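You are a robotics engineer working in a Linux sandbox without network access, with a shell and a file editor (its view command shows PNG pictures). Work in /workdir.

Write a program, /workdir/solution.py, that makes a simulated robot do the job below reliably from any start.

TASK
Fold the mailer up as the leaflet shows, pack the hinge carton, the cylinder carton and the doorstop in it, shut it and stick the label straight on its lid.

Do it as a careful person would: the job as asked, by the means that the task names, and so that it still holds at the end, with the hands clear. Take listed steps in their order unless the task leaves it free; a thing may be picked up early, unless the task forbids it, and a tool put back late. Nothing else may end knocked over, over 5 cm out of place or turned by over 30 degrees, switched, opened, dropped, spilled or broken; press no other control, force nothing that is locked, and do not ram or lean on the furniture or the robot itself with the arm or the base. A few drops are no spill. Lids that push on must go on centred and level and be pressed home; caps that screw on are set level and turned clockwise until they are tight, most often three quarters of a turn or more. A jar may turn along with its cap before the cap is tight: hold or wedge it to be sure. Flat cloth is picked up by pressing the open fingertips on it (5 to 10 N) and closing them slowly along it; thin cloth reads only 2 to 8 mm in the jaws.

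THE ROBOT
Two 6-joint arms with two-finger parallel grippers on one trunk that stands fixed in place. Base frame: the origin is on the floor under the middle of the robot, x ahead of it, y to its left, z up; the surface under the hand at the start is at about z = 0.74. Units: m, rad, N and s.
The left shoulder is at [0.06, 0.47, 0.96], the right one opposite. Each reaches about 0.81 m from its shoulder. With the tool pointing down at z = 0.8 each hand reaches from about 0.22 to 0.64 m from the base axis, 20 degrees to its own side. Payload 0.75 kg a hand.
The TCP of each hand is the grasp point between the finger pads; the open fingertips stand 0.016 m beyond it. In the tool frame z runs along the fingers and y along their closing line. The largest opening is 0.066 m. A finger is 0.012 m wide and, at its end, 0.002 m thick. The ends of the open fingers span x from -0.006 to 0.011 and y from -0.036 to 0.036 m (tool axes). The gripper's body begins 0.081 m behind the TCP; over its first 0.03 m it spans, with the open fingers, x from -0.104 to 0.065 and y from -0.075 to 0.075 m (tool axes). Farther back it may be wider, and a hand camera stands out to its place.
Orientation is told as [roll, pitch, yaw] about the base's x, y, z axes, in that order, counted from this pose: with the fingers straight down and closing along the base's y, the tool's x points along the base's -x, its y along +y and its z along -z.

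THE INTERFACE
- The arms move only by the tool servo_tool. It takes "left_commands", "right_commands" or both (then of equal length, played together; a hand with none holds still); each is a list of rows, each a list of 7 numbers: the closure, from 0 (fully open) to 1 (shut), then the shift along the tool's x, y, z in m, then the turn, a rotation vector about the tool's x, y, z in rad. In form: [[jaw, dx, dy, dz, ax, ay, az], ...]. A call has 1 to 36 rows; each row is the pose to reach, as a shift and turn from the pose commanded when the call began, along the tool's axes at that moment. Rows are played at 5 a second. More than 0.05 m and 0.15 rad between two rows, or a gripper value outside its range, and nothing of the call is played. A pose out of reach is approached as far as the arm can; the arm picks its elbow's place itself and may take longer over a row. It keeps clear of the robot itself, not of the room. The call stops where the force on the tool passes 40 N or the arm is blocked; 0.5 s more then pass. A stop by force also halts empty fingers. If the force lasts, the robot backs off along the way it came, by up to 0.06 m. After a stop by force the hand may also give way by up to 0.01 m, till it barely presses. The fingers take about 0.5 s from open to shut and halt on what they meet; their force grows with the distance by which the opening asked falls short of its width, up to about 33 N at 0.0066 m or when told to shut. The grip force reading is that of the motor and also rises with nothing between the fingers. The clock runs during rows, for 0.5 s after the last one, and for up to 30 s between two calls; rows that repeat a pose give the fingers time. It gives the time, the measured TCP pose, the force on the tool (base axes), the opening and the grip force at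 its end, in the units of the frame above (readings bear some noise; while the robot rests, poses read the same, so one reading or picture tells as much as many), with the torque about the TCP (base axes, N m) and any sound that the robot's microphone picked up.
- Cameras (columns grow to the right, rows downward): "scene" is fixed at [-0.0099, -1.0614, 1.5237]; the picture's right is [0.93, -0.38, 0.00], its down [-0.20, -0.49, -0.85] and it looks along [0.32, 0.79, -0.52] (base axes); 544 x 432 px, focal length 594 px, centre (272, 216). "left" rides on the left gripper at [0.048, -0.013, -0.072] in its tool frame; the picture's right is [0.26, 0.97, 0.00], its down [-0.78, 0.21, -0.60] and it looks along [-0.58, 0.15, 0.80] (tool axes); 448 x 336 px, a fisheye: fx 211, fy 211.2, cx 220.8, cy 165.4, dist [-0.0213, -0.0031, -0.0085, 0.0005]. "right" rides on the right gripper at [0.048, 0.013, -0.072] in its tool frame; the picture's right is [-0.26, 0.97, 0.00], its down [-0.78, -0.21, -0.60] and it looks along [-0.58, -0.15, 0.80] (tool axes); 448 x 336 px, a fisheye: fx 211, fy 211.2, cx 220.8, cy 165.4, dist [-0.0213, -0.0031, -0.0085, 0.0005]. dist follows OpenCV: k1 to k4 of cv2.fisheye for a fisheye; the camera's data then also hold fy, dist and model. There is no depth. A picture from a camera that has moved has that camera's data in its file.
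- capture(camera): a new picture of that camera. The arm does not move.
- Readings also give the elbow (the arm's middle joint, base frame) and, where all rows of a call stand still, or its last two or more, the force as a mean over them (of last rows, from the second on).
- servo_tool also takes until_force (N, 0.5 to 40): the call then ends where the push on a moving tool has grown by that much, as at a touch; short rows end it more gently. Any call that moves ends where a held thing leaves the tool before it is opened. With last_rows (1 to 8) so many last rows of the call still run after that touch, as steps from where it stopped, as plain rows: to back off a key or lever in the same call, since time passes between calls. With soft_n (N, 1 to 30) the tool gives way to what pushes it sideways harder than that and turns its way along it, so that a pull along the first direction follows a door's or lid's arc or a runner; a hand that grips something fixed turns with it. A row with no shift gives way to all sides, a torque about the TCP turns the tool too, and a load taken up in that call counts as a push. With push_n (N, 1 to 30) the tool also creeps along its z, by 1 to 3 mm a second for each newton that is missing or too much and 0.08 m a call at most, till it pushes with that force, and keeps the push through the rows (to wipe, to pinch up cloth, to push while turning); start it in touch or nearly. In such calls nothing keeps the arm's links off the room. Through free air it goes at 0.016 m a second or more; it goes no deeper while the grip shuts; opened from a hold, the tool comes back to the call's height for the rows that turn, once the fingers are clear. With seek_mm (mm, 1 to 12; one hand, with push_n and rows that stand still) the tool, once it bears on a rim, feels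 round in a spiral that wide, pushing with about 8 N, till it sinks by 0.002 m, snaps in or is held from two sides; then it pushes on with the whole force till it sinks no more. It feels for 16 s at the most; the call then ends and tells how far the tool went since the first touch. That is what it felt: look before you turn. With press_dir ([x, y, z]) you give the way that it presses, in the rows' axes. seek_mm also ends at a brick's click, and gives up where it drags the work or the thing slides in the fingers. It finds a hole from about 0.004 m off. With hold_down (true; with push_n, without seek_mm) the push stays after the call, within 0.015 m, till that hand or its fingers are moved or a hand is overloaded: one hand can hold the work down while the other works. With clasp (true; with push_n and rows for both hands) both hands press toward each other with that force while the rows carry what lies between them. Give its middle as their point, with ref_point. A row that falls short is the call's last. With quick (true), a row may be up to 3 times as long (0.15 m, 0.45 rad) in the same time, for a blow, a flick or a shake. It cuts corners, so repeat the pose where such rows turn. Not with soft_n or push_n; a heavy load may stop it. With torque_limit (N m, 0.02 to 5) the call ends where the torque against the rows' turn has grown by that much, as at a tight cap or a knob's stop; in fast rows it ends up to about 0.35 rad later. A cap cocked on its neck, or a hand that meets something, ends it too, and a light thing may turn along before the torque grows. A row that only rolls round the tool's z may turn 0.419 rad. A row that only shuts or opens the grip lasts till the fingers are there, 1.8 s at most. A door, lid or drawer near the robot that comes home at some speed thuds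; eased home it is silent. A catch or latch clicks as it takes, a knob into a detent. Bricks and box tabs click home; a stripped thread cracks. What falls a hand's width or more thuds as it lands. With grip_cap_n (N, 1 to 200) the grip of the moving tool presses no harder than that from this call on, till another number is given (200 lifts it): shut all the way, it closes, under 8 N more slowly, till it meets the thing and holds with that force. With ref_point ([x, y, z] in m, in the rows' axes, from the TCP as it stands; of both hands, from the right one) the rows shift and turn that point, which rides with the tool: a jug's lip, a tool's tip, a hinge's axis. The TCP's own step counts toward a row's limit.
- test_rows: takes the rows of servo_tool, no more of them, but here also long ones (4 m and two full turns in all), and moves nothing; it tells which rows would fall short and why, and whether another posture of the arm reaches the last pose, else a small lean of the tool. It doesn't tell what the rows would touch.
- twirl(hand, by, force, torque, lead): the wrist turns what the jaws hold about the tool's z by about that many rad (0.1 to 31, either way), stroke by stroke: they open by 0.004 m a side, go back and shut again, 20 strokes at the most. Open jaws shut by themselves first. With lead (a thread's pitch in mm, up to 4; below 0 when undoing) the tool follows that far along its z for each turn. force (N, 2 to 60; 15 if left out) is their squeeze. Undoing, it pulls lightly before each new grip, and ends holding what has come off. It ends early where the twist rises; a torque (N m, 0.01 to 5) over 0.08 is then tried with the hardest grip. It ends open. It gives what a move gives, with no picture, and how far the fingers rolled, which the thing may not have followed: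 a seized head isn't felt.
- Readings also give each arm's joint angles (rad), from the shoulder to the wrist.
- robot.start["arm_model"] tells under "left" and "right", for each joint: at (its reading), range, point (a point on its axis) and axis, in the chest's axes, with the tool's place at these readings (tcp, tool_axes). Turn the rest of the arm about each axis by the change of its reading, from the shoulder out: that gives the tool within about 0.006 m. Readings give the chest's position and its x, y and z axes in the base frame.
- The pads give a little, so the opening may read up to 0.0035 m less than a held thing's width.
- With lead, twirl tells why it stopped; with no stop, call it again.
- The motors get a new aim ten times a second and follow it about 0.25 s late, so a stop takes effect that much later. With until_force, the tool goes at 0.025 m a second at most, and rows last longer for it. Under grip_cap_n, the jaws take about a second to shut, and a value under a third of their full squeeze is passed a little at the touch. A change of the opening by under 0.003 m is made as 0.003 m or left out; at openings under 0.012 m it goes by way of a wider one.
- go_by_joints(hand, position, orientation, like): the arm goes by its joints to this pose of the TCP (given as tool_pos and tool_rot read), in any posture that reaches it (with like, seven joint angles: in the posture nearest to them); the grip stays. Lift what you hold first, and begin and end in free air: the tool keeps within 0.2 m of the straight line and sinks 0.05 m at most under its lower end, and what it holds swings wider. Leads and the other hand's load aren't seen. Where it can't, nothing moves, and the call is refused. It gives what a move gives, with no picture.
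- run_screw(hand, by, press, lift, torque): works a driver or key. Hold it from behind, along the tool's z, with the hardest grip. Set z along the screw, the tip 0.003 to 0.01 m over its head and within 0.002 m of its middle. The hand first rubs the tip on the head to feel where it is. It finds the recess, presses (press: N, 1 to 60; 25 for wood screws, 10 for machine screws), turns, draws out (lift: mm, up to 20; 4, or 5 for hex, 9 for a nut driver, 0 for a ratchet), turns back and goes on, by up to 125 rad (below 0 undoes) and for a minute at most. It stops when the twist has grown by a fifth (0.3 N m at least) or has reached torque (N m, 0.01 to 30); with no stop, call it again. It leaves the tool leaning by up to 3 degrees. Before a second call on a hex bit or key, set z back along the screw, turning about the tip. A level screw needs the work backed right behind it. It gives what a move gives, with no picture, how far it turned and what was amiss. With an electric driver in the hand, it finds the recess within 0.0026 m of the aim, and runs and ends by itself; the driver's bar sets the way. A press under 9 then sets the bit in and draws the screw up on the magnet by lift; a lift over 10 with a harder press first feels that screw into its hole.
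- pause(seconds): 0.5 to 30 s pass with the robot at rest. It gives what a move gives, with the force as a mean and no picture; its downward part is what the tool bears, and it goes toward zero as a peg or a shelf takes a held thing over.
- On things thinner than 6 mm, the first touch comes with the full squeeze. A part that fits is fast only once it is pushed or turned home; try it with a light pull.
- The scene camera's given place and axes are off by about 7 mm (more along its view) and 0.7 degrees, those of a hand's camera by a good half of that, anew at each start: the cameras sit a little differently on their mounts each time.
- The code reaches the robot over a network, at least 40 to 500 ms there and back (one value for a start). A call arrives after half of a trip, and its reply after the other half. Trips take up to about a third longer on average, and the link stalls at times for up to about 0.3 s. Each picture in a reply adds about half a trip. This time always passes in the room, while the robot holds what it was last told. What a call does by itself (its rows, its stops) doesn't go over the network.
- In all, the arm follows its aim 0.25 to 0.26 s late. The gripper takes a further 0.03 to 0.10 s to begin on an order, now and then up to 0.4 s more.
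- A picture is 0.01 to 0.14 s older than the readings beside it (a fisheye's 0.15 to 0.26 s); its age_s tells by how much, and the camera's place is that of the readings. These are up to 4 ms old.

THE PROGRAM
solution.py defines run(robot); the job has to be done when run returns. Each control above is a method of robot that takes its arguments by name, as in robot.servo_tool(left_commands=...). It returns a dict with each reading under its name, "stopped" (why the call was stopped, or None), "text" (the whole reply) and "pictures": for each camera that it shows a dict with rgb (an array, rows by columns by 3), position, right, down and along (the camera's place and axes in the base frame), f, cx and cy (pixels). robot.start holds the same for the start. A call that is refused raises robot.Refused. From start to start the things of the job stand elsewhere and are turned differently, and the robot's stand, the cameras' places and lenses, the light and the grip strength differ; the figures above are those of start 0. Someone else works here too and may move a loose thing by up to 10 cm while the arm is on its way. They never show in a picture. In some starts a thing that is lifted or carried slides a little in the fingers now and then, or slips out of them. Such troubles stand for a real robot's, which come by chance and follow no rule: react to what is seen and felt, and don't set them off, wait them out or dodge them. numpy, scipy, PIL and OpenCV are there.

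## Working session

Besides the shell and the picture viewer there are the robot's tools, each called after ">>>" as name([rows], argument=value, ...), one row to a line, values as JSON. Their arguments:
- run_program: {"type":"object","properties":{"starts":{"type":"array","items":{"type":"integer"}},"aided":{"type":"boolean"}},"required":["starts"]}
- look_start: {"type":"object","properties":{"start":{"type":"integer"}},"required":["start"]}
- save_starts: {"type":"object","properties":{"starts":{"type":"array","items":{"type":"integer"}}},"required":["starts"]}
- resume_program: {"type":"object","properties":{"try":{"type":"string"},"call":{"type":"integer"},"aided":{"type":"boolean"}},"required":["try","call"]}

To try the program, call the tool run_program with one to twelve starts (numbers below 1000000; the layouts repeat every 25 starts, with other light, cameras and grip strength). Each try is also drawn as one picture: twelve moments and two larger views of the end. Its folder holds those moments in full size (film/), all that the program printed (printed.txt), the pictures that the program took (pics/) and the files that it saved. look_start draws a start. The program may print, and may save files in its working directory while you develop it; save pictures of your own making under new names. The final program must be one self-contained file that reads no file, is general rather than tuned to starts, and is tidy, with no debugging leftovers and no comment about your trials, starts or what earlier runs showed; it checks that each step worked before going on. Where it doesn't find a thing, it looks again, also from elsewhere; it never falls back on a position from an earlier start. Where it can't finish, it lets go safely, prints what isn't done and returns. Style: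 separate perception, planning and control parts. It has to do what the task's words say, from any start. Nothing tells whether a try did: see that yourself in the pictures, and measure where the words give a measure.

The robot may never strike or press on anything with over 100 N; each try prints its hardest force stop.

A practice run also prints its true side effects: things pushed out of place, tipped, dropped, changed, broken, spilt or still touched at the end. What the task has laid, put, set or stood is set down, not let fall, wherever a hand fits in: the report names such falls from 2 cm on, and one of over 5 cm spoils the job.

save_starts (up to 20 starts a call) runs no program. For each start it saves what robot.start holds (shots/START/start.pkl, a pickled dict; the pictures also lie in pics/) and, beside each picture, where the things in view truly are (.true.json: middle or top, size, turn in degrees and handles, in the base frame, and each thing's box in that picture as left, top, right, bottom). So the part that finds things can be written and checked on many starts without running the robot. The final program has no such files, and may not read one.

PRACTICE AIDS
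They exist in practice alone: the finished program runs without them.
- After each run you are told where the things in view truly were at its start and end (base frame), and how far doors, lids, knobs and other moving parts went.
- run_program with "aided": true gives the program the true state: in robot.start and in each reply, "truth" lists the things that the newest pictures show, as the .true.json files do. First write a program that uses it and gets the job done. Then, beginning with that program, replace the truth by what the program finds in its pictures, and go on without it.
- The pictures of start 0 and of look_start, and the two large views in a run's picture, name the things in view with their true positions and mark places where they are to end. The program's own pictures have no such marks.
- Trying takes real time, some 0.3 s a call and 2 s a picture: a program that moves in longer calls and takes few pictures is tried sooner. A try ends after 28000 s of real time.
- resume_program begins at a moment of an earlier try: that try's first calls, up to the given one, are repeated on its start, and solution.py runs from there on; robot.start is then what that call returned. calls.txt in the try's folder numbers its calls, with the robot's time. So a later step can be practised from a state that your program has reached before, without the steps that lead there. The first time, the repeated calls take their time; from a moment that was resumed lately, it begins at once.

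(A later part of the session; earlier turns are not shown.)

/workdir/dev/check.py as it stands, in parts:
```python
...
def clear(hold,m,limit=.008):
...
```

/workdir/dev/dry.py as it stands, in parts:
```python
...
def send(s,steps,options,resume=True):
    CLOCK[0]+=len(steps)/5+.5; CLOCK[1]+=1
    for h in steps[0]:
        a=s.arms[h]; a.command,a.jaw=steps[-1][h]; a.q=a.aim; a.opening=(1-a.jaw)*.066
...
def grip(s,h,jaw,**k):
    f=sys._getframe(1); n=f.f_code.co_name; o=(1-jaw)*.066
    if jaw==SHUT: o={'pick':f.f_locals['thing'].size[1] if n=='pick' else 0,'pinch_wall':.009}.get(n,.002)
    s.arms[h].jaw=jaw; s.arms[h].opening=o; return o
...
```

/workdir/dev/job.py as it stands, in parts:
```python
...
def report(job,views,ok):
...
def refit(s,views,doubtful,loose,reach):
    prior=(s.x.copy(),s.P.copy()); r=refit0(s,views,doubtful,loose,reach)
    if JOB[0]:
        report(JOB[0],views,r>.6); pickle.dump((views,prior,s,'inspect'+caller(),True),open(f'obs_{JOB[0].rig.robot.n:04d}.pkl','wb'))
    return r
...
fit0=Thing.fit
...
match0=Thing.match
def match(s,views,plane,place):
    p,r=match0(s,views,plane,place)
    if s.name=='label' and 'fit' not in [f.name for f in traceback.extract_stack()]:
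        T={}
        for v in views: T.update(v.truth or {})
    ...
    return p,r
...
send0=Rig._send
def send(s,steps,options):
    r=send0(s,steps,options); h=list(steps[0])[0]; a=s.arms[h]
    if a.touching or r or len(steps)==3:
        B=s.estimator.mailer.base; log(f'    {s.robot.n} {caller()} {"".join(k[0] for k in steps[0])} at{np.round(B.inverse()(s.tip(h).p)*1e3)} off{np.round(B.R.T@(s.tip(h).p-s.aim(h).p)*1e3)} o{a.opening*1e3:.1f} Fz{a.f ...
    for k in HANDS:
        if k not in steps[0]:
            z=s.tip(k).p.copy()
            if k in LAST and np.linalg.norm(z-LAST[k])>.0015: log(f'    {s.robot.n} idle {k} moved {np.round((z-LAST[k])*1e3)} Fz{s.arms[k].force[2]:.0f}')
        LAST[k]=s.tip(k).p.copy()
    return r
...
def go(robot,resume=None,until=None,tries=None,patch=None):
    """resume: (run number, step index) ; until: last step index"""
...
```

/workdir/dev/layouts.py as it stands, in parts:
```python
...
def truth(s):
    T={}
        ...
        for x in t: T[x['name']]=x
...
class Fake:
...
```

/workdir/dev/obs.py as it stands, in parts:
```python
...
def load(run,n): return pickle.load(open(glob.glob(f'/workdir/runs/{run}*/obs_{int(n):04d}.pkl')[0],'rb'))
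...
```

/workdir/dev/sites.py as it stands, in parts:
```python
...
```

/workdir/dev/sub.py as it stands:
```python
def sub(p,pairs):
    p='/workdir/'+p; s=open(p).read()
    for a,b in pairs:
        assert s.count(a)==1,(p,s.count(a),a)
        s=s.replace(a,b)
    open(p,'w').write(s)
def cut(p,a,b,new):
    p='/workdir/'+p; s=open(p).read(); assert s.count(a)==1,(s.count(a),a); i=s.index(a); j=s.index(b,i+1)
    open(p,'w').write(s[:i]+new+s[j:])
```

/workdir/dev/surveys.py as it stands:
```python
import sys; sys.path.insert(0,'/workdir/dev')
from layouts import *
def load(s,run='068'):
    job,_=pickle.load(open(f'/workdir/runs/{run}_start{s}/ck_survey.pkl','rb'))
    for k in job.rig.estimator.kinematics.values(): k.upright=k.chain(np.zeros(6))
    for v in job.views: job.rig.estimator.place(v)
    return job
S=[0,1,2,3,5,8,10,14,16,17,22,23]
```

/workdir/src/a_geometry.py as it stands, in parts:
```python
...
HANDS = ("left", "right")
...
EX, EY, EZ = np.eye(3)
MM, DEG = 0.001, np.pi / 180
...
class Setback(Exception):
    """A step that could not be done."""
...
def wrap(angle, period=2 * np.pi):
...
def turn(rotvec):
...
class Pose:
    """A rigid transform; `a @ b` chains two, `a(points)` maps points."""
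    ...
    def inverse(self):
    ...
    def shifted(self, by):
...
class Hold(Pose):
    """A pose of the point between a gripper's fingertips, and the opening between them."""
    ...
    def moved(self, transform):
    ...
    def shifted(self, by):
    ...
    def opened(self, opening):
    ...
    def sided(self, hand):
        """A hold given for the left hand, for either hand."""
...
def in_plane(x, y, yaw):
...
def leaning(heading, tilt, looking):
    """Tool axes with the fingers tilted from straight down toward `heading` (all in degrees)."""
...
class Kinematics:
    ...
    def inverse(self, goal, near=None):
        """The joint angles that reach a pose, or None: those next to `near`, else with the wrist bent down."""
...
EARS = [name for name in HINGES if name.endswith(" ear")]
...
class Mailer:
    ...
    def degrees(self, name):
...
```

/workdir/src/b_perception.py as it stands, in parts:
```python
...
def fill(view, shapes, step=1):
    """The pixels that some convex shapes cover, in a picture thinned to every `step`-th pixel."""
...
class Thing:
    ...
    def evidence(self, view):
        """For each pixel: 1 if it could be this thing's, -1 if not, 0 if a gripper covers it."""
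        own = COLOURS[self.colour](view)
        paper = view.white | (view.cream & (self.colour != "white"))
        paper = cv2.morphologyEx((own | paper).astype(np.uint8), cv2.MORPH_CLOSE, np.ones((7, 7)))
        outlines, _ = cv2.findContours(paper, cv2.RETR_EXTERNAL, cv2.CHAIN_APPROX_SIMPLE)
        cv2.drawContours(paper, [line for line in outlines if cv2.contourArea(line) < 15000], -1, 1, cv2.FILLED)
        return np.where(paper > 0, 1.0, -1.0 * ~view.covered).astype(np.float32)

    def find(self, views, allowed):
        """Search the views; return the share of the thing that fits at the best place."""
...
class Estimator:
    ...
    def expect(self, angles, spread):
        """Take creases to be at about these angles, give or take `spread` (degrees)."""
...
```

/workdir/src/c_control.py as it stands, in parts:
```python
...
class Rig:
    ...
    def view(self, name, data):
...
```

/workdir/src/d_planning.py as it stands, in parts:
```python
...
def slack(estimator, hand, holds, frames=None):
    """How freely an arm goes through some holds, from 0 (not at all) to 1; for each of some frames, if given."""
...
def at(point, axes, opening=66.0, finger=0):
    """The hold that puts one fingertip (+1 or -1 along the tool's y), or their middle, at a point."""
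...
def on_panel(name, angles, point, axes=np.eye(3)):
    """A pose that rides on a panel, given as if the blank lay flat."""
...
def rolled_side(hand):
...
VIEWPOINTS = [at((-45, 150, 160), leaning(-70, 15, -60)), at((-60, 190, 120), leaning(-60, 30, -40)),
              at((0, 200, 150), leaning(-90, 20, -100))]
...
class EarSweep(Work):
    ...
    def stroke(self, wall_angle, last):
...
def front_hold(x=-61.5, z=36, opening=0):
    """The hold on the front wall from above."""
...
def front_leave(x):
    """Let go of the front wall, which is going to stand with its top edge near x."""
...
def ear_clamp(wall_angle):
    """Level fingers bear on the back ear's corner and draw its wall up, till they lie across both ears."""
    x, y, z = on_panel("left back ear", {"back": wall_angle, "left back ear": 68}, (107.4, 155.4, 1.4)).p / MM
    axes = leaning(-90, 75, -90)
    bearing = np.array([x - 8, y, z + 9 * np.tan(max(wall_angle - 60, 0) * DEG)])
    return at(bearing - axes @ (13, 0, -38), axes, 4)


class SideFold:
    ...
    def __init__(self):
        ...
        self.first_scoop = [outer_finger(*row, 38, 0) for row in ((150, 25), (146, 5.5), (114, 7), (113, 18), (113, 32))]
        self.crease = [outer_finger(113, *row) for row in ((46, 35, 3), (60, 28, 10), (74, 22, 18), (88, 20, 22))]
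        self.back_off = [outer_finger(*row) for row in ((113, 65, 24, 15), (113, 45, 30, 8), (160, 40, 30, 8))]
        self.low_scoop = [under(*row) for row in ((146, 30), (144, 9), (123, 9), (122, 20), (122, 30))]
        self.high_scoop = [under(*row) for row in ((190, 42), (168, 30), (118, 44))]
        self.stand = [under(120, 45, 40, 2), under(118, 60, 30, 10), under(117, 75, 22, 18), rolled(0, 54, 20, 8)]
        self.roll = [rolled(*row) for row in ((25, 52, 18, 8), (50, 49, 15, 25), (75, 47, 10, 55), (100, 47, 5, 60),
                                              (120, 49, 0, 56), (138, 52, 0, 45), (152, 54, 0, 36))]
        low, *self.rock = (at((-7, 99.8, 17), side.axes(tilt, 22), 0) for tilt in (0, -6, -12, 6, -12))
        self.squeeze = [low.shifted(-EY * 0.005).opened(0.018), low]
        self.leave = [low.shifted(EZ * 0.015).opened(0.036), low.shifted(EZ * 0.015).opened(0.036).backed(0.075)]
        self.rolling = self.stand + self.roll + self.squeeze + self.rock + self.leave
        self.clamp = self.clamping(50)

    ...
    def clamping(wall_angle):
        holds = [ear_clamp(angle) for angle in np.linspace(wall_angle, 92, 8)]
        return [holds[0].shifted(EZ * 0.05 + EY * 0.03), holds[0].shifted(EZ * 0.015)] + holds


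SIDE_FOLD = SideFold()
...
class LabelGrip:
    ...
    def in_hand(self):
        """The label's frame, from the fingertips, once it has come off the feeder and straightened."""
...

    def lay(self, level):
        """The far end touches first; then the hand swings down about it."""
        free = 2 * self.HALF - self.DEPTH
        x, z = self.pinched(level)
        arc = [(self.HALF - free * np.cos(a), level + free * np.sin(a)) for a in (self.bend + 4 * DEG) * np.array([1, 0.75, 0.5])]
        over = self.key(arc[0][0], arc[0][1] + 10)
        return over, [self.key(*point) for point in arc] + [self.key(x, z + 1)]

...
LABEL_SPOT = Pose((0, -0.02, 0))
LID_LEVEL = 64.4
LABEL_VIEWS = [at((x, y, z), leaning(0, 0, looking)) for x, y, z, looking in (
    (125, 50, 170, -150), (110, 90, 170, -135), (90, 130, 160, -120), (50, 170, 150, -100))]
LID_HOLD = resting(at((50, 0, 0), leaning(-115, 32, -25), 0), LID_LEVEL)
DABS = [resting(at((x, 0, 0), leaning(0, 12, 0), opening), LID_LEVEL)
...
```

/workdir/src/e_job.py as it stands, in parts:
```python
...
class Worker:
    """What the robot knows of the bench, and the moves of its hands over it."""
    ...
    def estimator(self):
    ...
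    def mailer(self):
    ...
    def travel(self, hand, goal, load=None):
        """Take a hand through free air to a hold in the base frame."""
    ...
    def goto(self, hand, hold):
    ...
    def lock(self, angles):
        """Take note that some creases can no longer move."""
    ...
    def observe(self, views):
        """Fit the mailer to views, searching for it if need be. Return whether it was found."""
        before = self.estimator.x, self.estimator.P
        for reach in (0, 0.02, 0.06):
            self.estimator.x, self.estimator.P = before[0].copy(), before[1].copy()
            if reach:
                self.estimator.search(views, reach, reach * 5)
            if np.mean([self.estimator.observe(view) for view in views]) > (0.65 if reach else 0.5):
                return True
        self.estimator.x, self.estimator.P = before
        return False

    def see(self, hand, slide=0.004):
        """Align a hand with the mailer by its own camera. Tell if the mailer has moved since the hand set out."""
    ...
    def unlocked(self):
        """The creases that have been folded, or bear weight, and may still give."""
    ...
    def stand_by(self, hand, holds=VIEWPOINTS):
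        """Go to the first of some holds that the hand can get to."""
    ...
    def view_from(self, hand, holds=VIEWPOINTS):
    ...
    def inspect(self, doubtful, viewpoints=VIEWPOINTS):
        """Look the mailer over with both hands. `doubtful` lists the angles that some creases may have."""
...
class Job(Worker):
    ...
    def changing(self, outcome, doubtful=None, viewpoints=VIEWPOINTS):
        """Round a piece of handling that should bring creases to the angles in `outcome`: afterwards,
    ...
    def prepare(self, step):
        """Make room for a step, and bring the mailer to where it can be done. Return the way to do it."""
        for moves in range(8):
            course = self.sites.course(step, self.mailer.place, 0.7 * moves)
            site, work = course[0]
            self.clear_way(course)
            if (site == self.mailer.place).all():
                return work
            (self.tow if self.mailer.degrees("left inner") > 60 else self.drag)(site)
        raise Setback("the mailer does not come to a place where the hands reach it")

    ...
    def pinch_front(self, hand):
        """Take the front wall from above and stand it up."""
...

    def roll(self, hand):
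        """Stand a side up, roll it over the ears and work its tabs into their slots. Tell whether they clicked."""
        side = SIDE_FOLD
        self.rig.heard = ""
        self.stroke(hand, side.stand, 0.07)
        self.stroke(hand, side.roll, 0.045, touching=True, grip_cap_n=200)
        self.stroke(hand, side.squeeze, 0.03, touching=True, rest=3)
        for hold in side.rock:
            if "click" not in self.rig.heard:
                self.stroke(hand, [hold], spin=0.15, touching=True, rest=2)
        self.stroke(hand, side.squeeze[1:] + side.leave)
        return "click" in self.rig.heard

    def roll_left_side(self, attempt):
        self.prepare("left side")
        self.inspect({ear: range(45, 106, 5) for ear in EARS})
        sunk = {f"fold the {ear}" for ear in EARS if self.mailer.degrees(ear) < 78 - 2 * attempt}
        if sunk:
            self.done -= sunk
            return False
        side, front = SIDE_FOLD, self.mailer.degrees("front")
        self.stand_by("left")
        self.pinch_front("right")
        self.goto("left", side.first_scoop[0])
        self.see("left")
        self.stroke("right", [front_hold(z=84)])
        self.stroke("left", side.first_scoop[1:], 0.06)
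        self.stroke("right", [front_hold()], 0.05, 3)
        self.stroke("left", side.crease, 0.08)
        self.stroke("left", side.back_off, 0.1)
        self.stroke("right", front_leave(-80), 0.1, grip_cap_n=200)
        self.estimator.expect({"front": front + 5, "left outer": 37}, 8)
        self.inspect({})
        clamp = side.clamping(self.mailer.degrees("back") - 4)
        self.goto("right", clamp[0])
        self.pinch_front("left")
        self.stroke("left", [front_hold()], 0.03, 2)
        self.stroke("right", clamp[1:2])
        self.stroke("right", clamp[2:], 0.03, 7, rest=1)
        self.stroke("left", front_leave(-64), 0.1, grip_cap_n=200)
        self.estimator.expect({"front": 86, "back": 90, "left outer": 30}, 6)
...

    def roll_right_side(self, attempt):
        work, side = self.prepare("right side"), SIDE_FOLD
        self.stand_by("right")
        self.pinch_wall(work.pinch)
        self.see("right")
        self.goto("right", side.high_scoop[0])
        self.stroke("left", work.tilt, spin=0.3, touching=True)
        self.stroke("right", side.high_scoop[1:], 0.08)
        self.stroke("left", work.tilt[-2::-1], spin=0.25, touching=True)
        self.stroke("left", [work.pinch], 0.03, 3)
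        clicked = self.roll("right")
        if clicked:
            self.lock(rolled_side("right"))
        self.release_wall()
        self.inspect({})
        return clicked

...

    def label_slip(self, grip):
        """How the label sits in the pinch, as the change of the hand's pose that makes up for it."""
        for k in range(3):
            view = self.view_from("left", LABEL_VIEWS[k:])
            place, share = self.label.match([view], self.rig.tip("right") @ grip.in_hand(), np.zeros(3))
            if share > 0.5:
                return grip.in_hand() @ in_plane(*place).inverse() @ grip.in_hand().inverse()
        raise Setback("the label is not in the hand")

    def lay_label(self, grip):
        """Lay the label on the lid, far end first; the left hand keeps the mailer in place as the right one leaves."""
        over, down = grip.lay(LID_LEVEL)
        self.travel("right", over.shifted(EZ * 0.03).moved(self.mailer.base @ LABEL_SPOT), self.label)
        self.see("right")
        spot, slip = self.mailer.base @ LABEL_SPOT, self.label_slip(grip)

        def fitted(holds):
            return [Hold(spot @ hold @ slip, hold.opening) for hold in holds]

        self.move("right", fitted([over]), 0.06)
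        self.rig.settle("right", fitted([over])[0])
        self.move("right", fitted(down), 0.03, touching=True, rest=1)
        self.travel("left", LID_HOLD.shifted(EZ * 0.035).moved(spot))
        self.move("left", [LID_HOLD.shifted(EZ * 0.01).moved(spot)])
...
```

```bash
cd /workdir; python - <<'E'
import sys; sys.path.insert(0,'/workdir/dev')
from job import *
np.set_printoptions(precision=3,suppress=True)
for run,n in (('071_start21',480),('071_start21',511),('071_start13',493),('071_start10',542),('071_start10',556),('071_start21',524),('071_start13',506)):
    views,s,plane,p=pickle.load(open(f'/workdir/runs/{run}/label_{n:04d}.pkl','rb'))
    for v in views:
        if n==480: p=np.zeros(3)
        m=fill(v,[(plane@in_plane(*p))(s.foot*.8)])>0
        o=(fill(v,[(plane@in_plane(*p))(s.foot*1.5)])>0)&~(fill(v,[(plane@in_plane(*p))(s.foot*1.15)])>0)&v.card
        print(run,n,v.name,[np.percentile(x[m],(20,50,90)).round(3) for x in (v.redness,v.yellowness)],'card',[np.percentile(x[o],(5,50)).round(3) for x in (v.bright,v.redness,v.yellowness)] if o.sum()>50 else '')
# brightest card over all start shots
import json
r=[]
for f in sorted(glob.glob('/workdir/runs/068_start*/ck_*.pkl')+glob.glob('/workdir/runs/07*/obs_00[23]*.pkl')):
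    if 'obs' not in f: continue
    views=pickle.load(open(f,'rb'))[0]
    for v in views:
        c=v.card&(v.bright>200)&(v.redness>0.02)
        if c.sum()>2000: r.append((np.percentile(v.yellowness[c],10).round(3),np.percentile(v.redness[c],10).round(3),f[14:26]))
print(sorted(r)[:8])
E
```

```text
071_start21 480 left [array([0.02 , 0.023, 0.036]), array([0.091, 0.097, 0.117])] card [array([ 82.734, 149.992]), array([0.04 , 0.116]), array([0.145, 0.259])]
071_start21 511 left [array([0.018, 0.023, 0.036]), array([0.085, 0.093, 0.108])] card [array([ 86.38 , 176.193]), array([0.038, 0.112]), array([0.141, 0.253])]
071_start13 493 left [array([-0.003,  0.001,  0.006]), array([0.007, 0.02 , 0.039])] card [array([152.22 , 223.156]), array([0.059, 0.076]), array([0.167, 0.198])]
071_start10 542 left [array([-0.012, -0.009,  0.004]), array([0.065, 0.08 , 0.098])] card [array([107.225, 146.369]), array([0.08 , 0.092]), array([0.228, 0.25 ])]
071_start10 556 left [array([-0.01 , -0.008, -0.003]), array([-0.001,  0.007,  0.033])] card [array([171.623, 228.04 ]), array([0.017, 0.067]), array([0.167, 0.214])]
071_start10 556 right [array([-0.   ,  0.   ,  0.004]), array([0.   , 0.003, 0.038])] card [array([112.283, 245.713]), array([0.036, 0.082]), array([0.169, 0.226])]
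071_start21 524 left [array([0.   , 0.003, 0.016]), array([0.004, 0.024, 0.062])] card [array([128.171, 199.912]), array([0.053, 0.112]), array([0.193, 0.267])]
071_start21 524 right [array([0.   , 0.012, 0.041]), array([0.047, 0.054, 0.084])] card [array([145.634, 191.574]), array([0.099, 0.145]), array([0.221, 0.286])]
071_start13 506 left [array([-0.074, -0.059,  0.006]), array([0.028, 0.058, 0.088])] card [array([171.357, 199.947]), array([0.033, 0.074]), array([0.145, 0.193])]
071_start13 506 right [array([-0.013, -0.007, -0.003]), array([-0.   ,  0.004,  0.019])] card [array([147.374, 222.118]), array([0.045, 0.06 ]), array([0.166, 0.188])]
[]
```

```bash
cd /workdir; cat dev/things.py; python - <<'E'
import sys; sys.path.insert(0,'dev')
from sub import *
sub('src/b_perception.py',[("""        paper = view.white | (view.cream & (self.colour != "white"))
        paper = cv2.morphologyEx((own | paper).astype(np.uint8), cv2.MORPH_CLOSE, np.ones((7, 7)))""",
"""        paper = cv2.morphologyEx((own | view.white | view.cream).astype(np.uint8), cv2.MORPH_CLOSE, np.ones((7, 7)))""")])
E
cd /tmp; python /workdir/dev/things.py 2>&1 | tail -40
```

```text
import sys; sys.path.insert(0,'/workdir/dev')
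from job import *
import surveys, job as J
J.log=lambda *a,**k:None
for s in surveys.S:
    j=surveys.load(s); T=surveys.truth(s); out=[]
    for t in Worker(surveys.Fake(s)).things:
        sh=t.find(j.views,lambda x,y:(x>.15)&(x<.8)&(y>-.1)&(y<.7))
        out.append(f"{sh:.2f} "+(str(np.round(np.r_[t.place[:2]*1e3-np.array(T[t.name]['centre'][:2])*1e3,wrap(t.place[2]-T[t.name]['yaw']*DEG,np.pi)/DEG*(not t.round)])) if t.place is not None and t.name in T else '-'))
    print(s,*out)
for f in sorted(glob.glob('/workdir/runs/070*/fit_*.pkl')):
    views,t,place=pickle.load(open(f,'rb')); print(f[17:-4].replace('start','').replace('/fit',''),t.name[:3],'%.2f'%fit0(t,views,place),end='; ')
0 0.92 [ 1. -0. -0.] 0.87 [ 1.  1. -0.] 0.78 [-0. -1. -0.]
1 0.92 [ 3. -5. -2.] 0.90 [ 2. -7. -1.] 0.87 [ 5. -6. -0.]
2 0.94 [ 6. -8. -1.] 0.82 [ 6. -9.  1.] 0.89 [ 8. -4.  0.]
3 0.92 [ 4. -3.  1.] 0.91 [ 3. -3. -0.] 0.85 [ 3. -2. -0.]
5 0.94 [-5.  1.  0.] 0.92 [-5.  1. -1.] 0.88 [-6.  1.  0.]
8 0.91 [-0.  2.  0.] 0.79 [-2.  3. -0.] 0.85 [-2.  3.  0.]
10 0.93 [ 0. -2.  1.] 0.88 [-1. -0. -1.] 0.88 [ 1.  1. -0.]
14 0.83 [ 1. -3.  0.] 0.91 [ 1. -3.  0.] 0.86 [ 2. -1.  0.]
16 0.84 [ 2. -2. -0.] 0.91 [ 4. -3. -1.] 0.88 [ 4. -4. -0.]
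17 0.89 [ 3. -1. -1.] 0.89 [ 3. -0. -0.] 0.90 [5. 1. 0.]
22 0.95 [-1. -2.  0.] 0.92 [ 1. -2.  0.] 0.91 [-1. -2.  0.]
23 0.91 [ 6. -3. -1.] 0.86 [ 7. -4. -2.] 0.90 [ 8. -1.  0.]
_0_0024 hin 0.96; _0_0042 doo 0.96; _0_0314 hin 0.96; _0_0333 hin 0.95; _0_0338 cyl 0.96; _0_0357 cyl 0.92; _0_0368 doo 0.93; _0_0384 doo 0.94; _0_0467 lab 0.78; _13_0024 cyl 0.95; _13_0039 hin 0.95; _21_0024 hin 0.97; _21_0042 cyl 0.98; _21_0055 doo 0.92; _21_0320 hin 0.96; _21_0337 hin 0.94; _21_0341 hin 0.97; _21_0344 hin 0.85; _9_0045 hin 0.96; _9_0048 hin 0.96; _9_0063 hin 0.96; _9_0066 hin 0.96; 
```

```bash
cd /tmp; cat > /workdir/dev/labfind.py <<'E'
import sys; sys.path.insert(0,'/workdir/dev')
from job import *
import surveys, job as J
J.log=lambda *a,**k:None
for s in surveys.S:
    j=surveys.load(s); T=surveys.truth(s); t=Worker(surveys.Fake(s)).label
    sh=t.find(j.views,lambda x, y: (x > 0.2) & (x < 0.75) & (y > -0.65) & (y < -0.08))
    print(s,f"{sh:.2f} "+(str(np.round(np.r_[t.place[:2]*1e3-np.array(T[t.name]['centre'][:2])*1e3,wrap(t.place[2]-(T[t.name]['yaw']+90)*DEG,np.pi)/DEG])) if t.place is not None else '-'),end='; ')
print()
for f in sorted(glob.glob('/workdir/runs/07*/label_*.pkl')):
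    views,t,plane,p=pickle.load(open(f,'rb')); q,r=match0(t,views,plane,np.zeros(3) if abs(plane.R[2,2])<.99 else np.array([0,-.02,0])); print(f[14:],np.round(p*[1e3,1e3,57.3],1),np.round(q*[1e3,1e3,57.3],1),'%.2f'%r)
for f in sorted(glob.glob('/workdir/runs/07*/fit_*.pkl')):
    views,t,place=pickle.load(open(f,'rb'))
    if t.name=='label': a=t.place.copy(); print(f[14:],'%.2f'%fit0(t,views,place),np.round((t.place-a)*[1e3,1e3,57.3],1))
E
python /workdir/dev/labfind.py
```

```text
0 0.73 [ 1.  3. -0.]; 1 0.88 [-5. -5. -1.]; 2 0.93 [-1. -5. -0.]; 3 0.92 [ 5. -2.  0.]; 5 0.81 [ 0.  5. -0.]; 8 0.89 [-1.  6. -1.]; 10 0.93 [3. 2. 0.]; 14 0.74 [7. 2. 1.]; 16 0.90 [ 3.  0. -0.]; 17 0.75 [ 1. -3. -0.]; 22 0.68 [-1. -2. -0.]; 23 0.90 [-2. -0. -0.]; 
071_start10/label_0542.pkl [-4.4 -1.3  0.9] [-3.2 -0.7  2.3] 0.93
071_start10/label_0556.pkl [  0.4 -22.9   0.6] [  1.2 -23.    0.1] 0.92
071_start10/label_0582.pkl [  0.7 -22.9  -0.4] [  0.6 -22.6  -0.1] 0.93
071_start13/label_0493.pkl [-1.6 -2.2  7.2] [-0.5 -1.9  8.1] 0.86
071_start13/label_0506.pkl [ -1.2 -14.   -2.9] [ -1.2 -14.2  -3.8] 0.93
071_start13/label_0532.pkl [ -0.6 -14.7  -4.4] [ -1.3 -14.   -5.2] 0.89
071_start21/label_0480.pkl [-25.   -0.1  12.6] [-6.5  3.3  4.5] 0.78
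071_start21/label_0483.pkl [-29.7   7.2  60.2] [-4.9  1.7  4.9] 0.78
071_start21/label_0486.pkl [-22.8  -1.3 -50. ] [-5.8  1.8  4.9] 0.79
071_start21/label_0494.pkl [-22.  -28.4  17.5] [-22.  -28.4  17.5] 0.08
071_start21/label_0511.pkl [ -8.8 -11.  -24.5] [ -9.  -12.2 -29.6] 0.71
071_start21/label_0524.pkl [  6.9 -26.2  -1.9] [  7.1 -26.8  -2.8] 0.91
071_start21/label_0550.pkl [  7.2 -26.4  -2.2] [  7.  -26.7  -2.3] 0.94
070_start0/fit_0467.pkl 0.78 [-0.  -0.5 -0.8]
071_start10/fit_0533.pkl 0.93 [0. 0. 0.]
071_start13/fit_0484.pkl 0.91 [0. 0. 0.]
071_start21/fit_0471.pkl 0.89 [-0.3 -0.1  0.1]
071_start21/fit_0498.pkl 0.18 [0. 0. 0.]
071_start21/fit_0501.pkl 0.75 [0. 0. 0.]
```

```bash
cd /workdir; python - <<'E'
import sys; sys.path.insert(0,'dev')
from sub import *
sub('src/d_planning.py',[
('''    x, y, z = on_panel("left back ear", {"back": wall_angle, "left back ear": 68}, (107.4, 155.4, 1.4)).p / MM''',
 '''    x, y, z = on_panel("left back ear", {"back": wall_angle, "left back ear": 75}, (107.4, 155.4, 1.4)).p / MM'''),
('''        return [holds[0].shifted(EZ * 0.05 + EY * 0.03), holds[0].shifted(EZ * 0.015)] + holds
''','''        return [holds[0].shifted(EZ * 0.05 + EY * 0.03), holds[0].shifted(EZ * 0.015), *holds, holds[-1].opened(0.02)]
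'''),
('''        low, *self.rock = (at((-7, 99.8, 17), side.axes(tilt, 22), 0) for tilt in (0, -6, -12, 6, -12))
''','''        low, *self.rock = (at((-7, 99.8, z), side.axes(tilt, 22), 0) for tilt, z in (
            (0, 17), (-6, 17), (-12, 17), (6, 17), (-12, 17), (0, 21), (8, 17), (-6, 15), (-15, 17), (0, 15)))
'''),
('''    def lay(self, level):
''','''    def showings(self):
        """Holds in the mailer's frame in which the right hand shows the label's face to the left hand's camera."""
        for heading in (70, 50, 90, 30, 110, 10):
            face = Pose((0, 0, 0.145), turn(EZ * heading * DEG) @ turn(EY * self.bend))
            axes = leaning(heading - 180, max(self.bend / DEG - 22, 15), heading - 180)
            yield Hold(face @ self.in_hand().inverse(), 0.0), at(face.p / MM - axes @ (-36, 9, 90), axes)

    def lay(self, level):
'''),
('''LABEL_VIEWS = [at((x, y, z), leaning(0, 0, looking)) for x, y, z, looking in (
    (125, 50, 170, -150), (110, 90, 170, -135), (90, 130, 160, -120), (50, 170, 150, -100))]
''',''),
])
cut('src/e_job.py','    def label_slip(self, grip):','        def fitted(holds):','''    def label_slip(self, grip):
        """How the label sits in the pinch, as the change of the hand's pose that makes up for it."""
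        base = self.mailer.base
        showings = [holds for holds in grip.showings()
                    if min(slack(self.estimator, hand, [hold.moved(base)]) for hand, hold in zip(HANDS[::-1], holds)) > 0.1]
        for shown, viewpoint in showings[:3]:
            self.travel("right", shown.moved(base), self.label)
            view = self.view_from("left", [viewpoint])
            place, share = self.label.match([view], self.rig.tip("right") @ grip.in_hand(), np.zeros(3))
            self.stand_by("left", VIEWPOINTS[1:])
            if share > 0.6:
                return grip.in_hand() @ in_plane(*place).inverse() @ grip.in_hand().inverse()
        raise Setback("the label is not in the hand")

    def lay_label(self, grip):
        """Lay the label on the lid, far end first; the left hand keeps the mailer in place as the right one leaves."""
        over, down = grip.lay(LID_LEVEL)
        slip = self.label_slip(grip)
        self.travel("right", over.shifted(EZ * 0.03).moved(self.mailer.base @ LABEL_SPOT), self.label)
        self.see("right")
        spot = self.mailer.base @ LABEL_SPOT

''')
cut('src/e_job.py','    def roll(self, hand):','    def roll_right_side(self','''    def roll(self, hand):
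        """Stand a side up, roll it over the ears and work its tabs into their slots. Tell whether they clicked."""
        side = SIDE_FOLD
        self.rig.heard = ""
        self.stroke(hand, side.stand, 0.07)
        self.stroke(hand, side.roll, 0.045, touching=True, grip_cap_n=200)
        self.stroke(hand, side.squeeze, 0.03, touching=True, rest=3)
        for hold in side.rock:
            if "click" not in self.rig.heard:
                self.stroke(hand, [hold], spin=0.15, touching=True, rest=2)
        self.stroke(hand, side.squeeze[1:] + side.leave)
        return "click" in self.rig.heard

    def crease_left_side(self):
        """The right hand lifts the front wall, for the left one to get under the side and bend it up."""
        side, front = SIDE_FOLD, self.mailer.degrees("front")
        self.stand_by("left")
        with self.changing({"left outer": 37}, {"front": range(40, 76, 5)}):
            self.pinch_front("right")
            self.goto("left", side.first_scoop[0])
            self.see("left")
            self.stroke("right", [front_hold(z=84)])
            self.stroke("left", side.first_scoop[1:], 0.06)
            self.stroke("right", [front_hold()], 0.05, 3)
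            self.stroke("left", side.crease, 0.08)
            self.stroke("left", side.back_off, 0.1)
            self.stroke("right", front_leave(-80), 0.1, grip_cap_n=200)
            self.estimator.expect({"front": max(front, 64), "left outer": 37}, 8)

    def clamp_walls(self, clamp):
        """The right hand lies across its two ears, which keeps both walls upright. Tell whether they stay so."""
        self.goto("right", clamp[0])
        self.pinch_front("left")
        self.stroke("left", [front_hold()], 0.03, 2)
        self.stroke("right", clamp[1:2])
        self.stroke("right", clamp[2:], 0.03, 7, rest=2)
        self.stroke("left", front_leave(-64), 0.1, grip_cap_n=200)
        self.estimator.expect({"front": 86, "back": 90, "left outer": 32}, 6)
        view = self.view_from("left", VIEWPOINTS[1:])
        self.estimator.refit([view], {"front": range(60, 96, 5), "back": range(45, 96, 5)}, self.unlocked(), 0.004)
        return min(self.mailer.degrees("front"), self.mailer.degrees("back")) > 79

    def roll_left_side(self, attempt):
        self.prepare("left side")
        self.inspect({ear: range(45, 106, 5) for ear in EARS})
        sunk = {f"fold the {ear}" for ear in EARS if self.mailer.degrees(ear) < 78 - 2 * attempt}
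        self.done -= sunk
        if not sunk and self.mailer.degrees("left outer") < 22:
            self.crease_left_side()
        if sunk or self.mailer.degrees("left outer") < 22:
            return False
        side, clamp = SIDE_FOLD, SIDE_FOLD.clamping(self.mailer.degrees("back") - 4)
        doubtful = {"front": range(50, 96, 5), "back": range(40, 96, 5), "left outer": range(20, 96, 5)}
        with self.changing({}, doubtful):
            if self.clamp_walls(clamp):
                self.goto("left", side.low_scoop[0])
                self.stroke("left", side.low_scoop[1:], 0.06)
                if self.roll("left"):
                    self.lock({"front": 90, "back": 90, **rolled_side("left")})
                    doubtful.clear()
            self.stroke("right", [clamp[-1].shifted(EZ * 0.03), clamp[-1].shifted(EZ * 0.07 + EY * 0.05)])
        return "left outer" in self.locked

''')
E
grep -n "HANDS =" src/a_geometry.py; cat dev/dry.py
```

```text
22:HANDS = ("left", "right")
"""dev: run the job against a kinematic stand-in (no pictures); reports setbacks and near misses"""
import sys,traceback; sys.path.insert(0,'/workdir/dev')
from sites import *
NEAR={}; STEP=['']; CLOCK=[0,0]
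def send(s,steps,options,resume=True):
    CLOCK[0]+=len(steps)/5+.5; CLOCK[1]+=1
    for h in steps[0]:
        a=s.arms[h]; a.command,a.jaw=steps[-1][h]; a.q=a.aim; a.opening=(1-a.jaw)*.066
Rig._send=send; Rig.wait=lambda s,t=0:None; Rig.look=lambda s,h:None
play=Rig.play
def watched(s,tracks,*a,**k):
    for h,T in tracks.items():
        o=s.arms[OTHER[h]]
        for name,cl in (('fixed',J.fixed),('arm',[arm_cloud(s.estimator,o.hand,o.q,o.opening)] if len(tracks)==1 else []),('thing',[thing_cloud(t) for t in J.loose(HELD[0])])):
            ob=Obstacles(cl); d=min(ob.clearance(x,False) for x in T[::2]+T[-1:])
            if d<.008:
                fr=[f for f in traceback.extract_stack() if 'e_job' in f.filename and f.name not in('move','stroke','goto','travel')][-1]
                key=(STEP[0],name,h[0],fr.lineno); NEAR[key]=min(NEAR.get(key,1),d)
    r=play(s,tracks,*a,**k)
    for h in tracks: s.arms[h].q=s.arms[h].aim
    s.heard='click'; return r
Rig.play=watched; HELD=[None]
def grip(s,h,jaw,**k):
    f=sys._getframe(1); n=f.f_code.co_name; o=(1-jaw)*.066
    if jaw==SHUT: o={'pick':f.f_locals['thing'].size[1] if n=='pick' else 0,'pinch_wall':.009}.get(n,.002)
    s.arms[h].jaw=jaw; s.arms[h].opening=o; return o
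Rig.grip=grip; Rig.felt=lambda *a:None
Worker.observe=lambda *a,**k:True; Estimator.refit=Estimator.search=Estimator.scan=Estimator.observe=lambda *a,**k:1; Thing.fit=lambda *a,**k:1; Thing.match=lambda s,v,pl,p:(p,1)
def reloc(s,t,v): HELD[0]=t; return True
Job.relocate=reloc
class Tab:
    def depth(s,p): return np.minimum(.56-p[:,1],p[:,0]-.2)
for s in map(int,sys.argv[1:]):
    t0=time.time(); J=Job(Fake(s)); T=truth(s); NEAR.clear(); CLOCK[:]=0,0; J.estimator.expect_place(MP[s],.001,.001)
    for k,t in enumerate(J.things): t.place=np.array([*T[t.name]['centre'][:2],T[t.name]['yaw']*DEG]) if t.name in T else np.array([.3+.1*k,.47,0])
    J.label.place=LP[s]; J.fixed=[leaflet_cloud(LF[s]),feeder_cloud(LP[s])]; J.table=Tab(); J.sites=Sites(J.estimator,STEPS,J.fixed)
    J.rig.move({h:[LOOKOUTS[0].sided(h).moved(on_table(0,0,0))] for h in HANDS}); out=[]
    for name,f in list(J.steps().items())[1:]:
        STEP[0]=name.replace(' the','').replace('fold ','')
        try: f(0)
        except Setback as e:
            fr=[f for f in traceback.extract_tb(sys.exc_info()[2]) if f.name not in('move','stroke','goto','travel','play')][-1]; out.append(f'FAIL {name}: {e} @{fr.name}:{fr.lineno}'); break
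    print(s,f'{time.time()-t0:.0f}s sim {CLOCK[0]:.0f}s {CLOCK[1]} calls',*out,'; '.join(f'{k[0]} {k[1]} {k[2]}:{k[3]} {d*1e3:.0f}' for k,d in NEAR.items()),flush=True)
```

```bash
cd /workdir; python - <<'E'
import sys; sys.path.insert(0,'dev')
from sub import *
sub('src/e_job.py',[
('''        doubtful = {"front": range(50, 96, 5), "back": range(40, 96, 5), "left outer": range(20, 96, 5)}
        with self.changing({}, doubtful):
''','''        with self.changing({}, {"front": range(50, 96, 5), "back": range(40, 96, 5), "left outer": range(20, 96, 5)}):
'''),
('''                    doubtful.clear()
''',''),
('''        before = self.estimator.x, self.estimator.P
        for k in range(3):
''','''        doubtful = {name: angles for name, angles in doubtful.items() if name not in self.locked}
        before = self.estimator.x, self.estimator.P
        for k in range(3):
'''),
('''        self.inspect({ear: range(45, 106, 5) for ear in EARS})
''','''        self.inspect({"left outer": range(0, 56, 5), **dict.fromkeys(EARS, range(45, 106, 5))})
'''),
('''        for moves in range(8):
            course = self.sites.course(step, self.mailer.place, 0.7 * moves)
''','''        half_rolled = 10 < self.mailer.degrees("left outer") and "left outer" not in self.locked
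        for moves in range(8):
            course = self.sites.course(step, self.mailer.place, 0.7 * moves + 4 * half_rolled)
'''),
])
sub('dev/dry.py',[("def send(s,steps,options,resume=True):","def send(s,steps,options):")])
E
python dev/dry.py 21 13 23 9 4 10 2>&1 | cut -c1-400
```

```text
21 15s sim 773s 333 calls stick label on fixed r:629 6; stick label on fixed r:630 2; stick label on fixed r:631 -1; stick label on arm l:662 6
13 14s sim 744s 328 calls stick label on fixed r:629 8; stick label on fixed r:630 2; stick label on fixed r:631 -1
23 14s sim 775s 341 calls stick label on fixed r:629 6; stick label on fixed r:630 2; stick label on fixed r:631 -1; stick label on arm l:662 8
9 12s sim 686s 305 calls stick label on fixed r:629 6; stick label on fixed r:630 2; stick label on fixed r:631 -1; stick label on arm l:662 6
4 15s sim 833s 345 calls stick label on fixed r:629 5; stick label on fixed r:630 2; stick label on fixed r:631 -1
10 14s sim 787s 341 calls stick label on fixed r:629 8; stick label on fixed r:630 2; stick label on fixed r:631 -1
```

```bash
cd /workdir; python - <<'E'
import sys; sys.path.insert(0,'/workdir/dev')
from check import *
c=SIDE_FOLD.clamping(42); A=[42,42]+list(np.linspace(46,91,8))+[91]
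E={e:85 for e in EARS}
report('right',[(h.sided('right'),{**E,'back':a,'front':89,'lid':-2}) for h,a in zip(c,A)])
E
cat > solution.py <<'E'
import sys; sys.path.insert(0,'/workdir/dev')
from job import *
def run(robot): go(robot,tries=3)
E
```

```text
[  51.8 -104.3  124.6] o 4 z 87/ 87 st 171 q3 1.91 q4 1.8 q5 1.12 q6 -2.5 
[ 51.8 -74.3  89.6]    o 4 z 52/ 52 st 171 q3 1.83 q4 1.8 q5 1.09 q6 -2.6 
[ 51.8 -74.3  74.6]    o 4 z 37/ 37 st 171 q3 1.82 q4 1.9 q5 1.10 q6 -2.6  Rback ear:f--3 Rback ear:f++0
[ 43.1 -74.3  73.8]    o 4 z 36/ 36 st 162 q3 1.85 q4 1.9 q5 1.10 q6 -2.6  Rback ear:f--3 Rback ear:f++2
[ 34.5 -74.3  72. ]    o 4 z 34/ 34 st 153 q3 1.89 q4 1.9 q5 1.10 q6 -2.7  Rback ear:f--3 Rback ear:f++2
[ 26.2 -74.3  69.6]    o 4 z 32/ 32 st 145 q3 1.91 q4 1.9 q5 1.11 q6 -2.7  Rback ear:f--3 Rback ear:f++4 Rwing:body+7
[ 18.3 -74.3  66.9]    o 4 z 29/ 29 st 137 q3 1.94 q4 1.9 q5 1.11 q6 -2.7  Rback ear:f--2 Rback ear:f++5 Rwing:body+4
[ 11.  -74.3  63.2]    o 4 z 25/ 25 st 130 q3 1.96 q4 2.0 q5 1.12 q6 -2.7  Rfront ear:f++8 Rback ear:f--2 Rback ear:f++7 Rwing:body+1
[  4.3 -74.3  58.8]    o 4 z 21/ 21 st 123 q3 1.98 q4 2.0 q5 1.12 q6 -2.8  Rfront ear:f++2 Rback ear:f--2 Rback ear:f++8 Rwing:body+0
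[ -1.6 -74.3  53.8]    o 4 z 16/ 16 st 117 q3 2.00 q4 2.0 q5 1.13 q6 -2.8  Rfront ear:f+-3 Rfront ear:f-+7 Rback ear:f--2 Rwing:body+1
[ -1.6 -74.3  53.8]    o20 z 16/ 16 st 117 q3 2.00 q4 2.0 q5 1.13 q6 -2.8  Rfront ear:f+-6 Rback ear:f--5 Rwing:body+1
```

```bash
cd /workdir; sed -i 's/"left back ear": 75}, (107.4/"left back ear": 70}, (107.4/' src/d_planning.py
```

```text
(no output)
```

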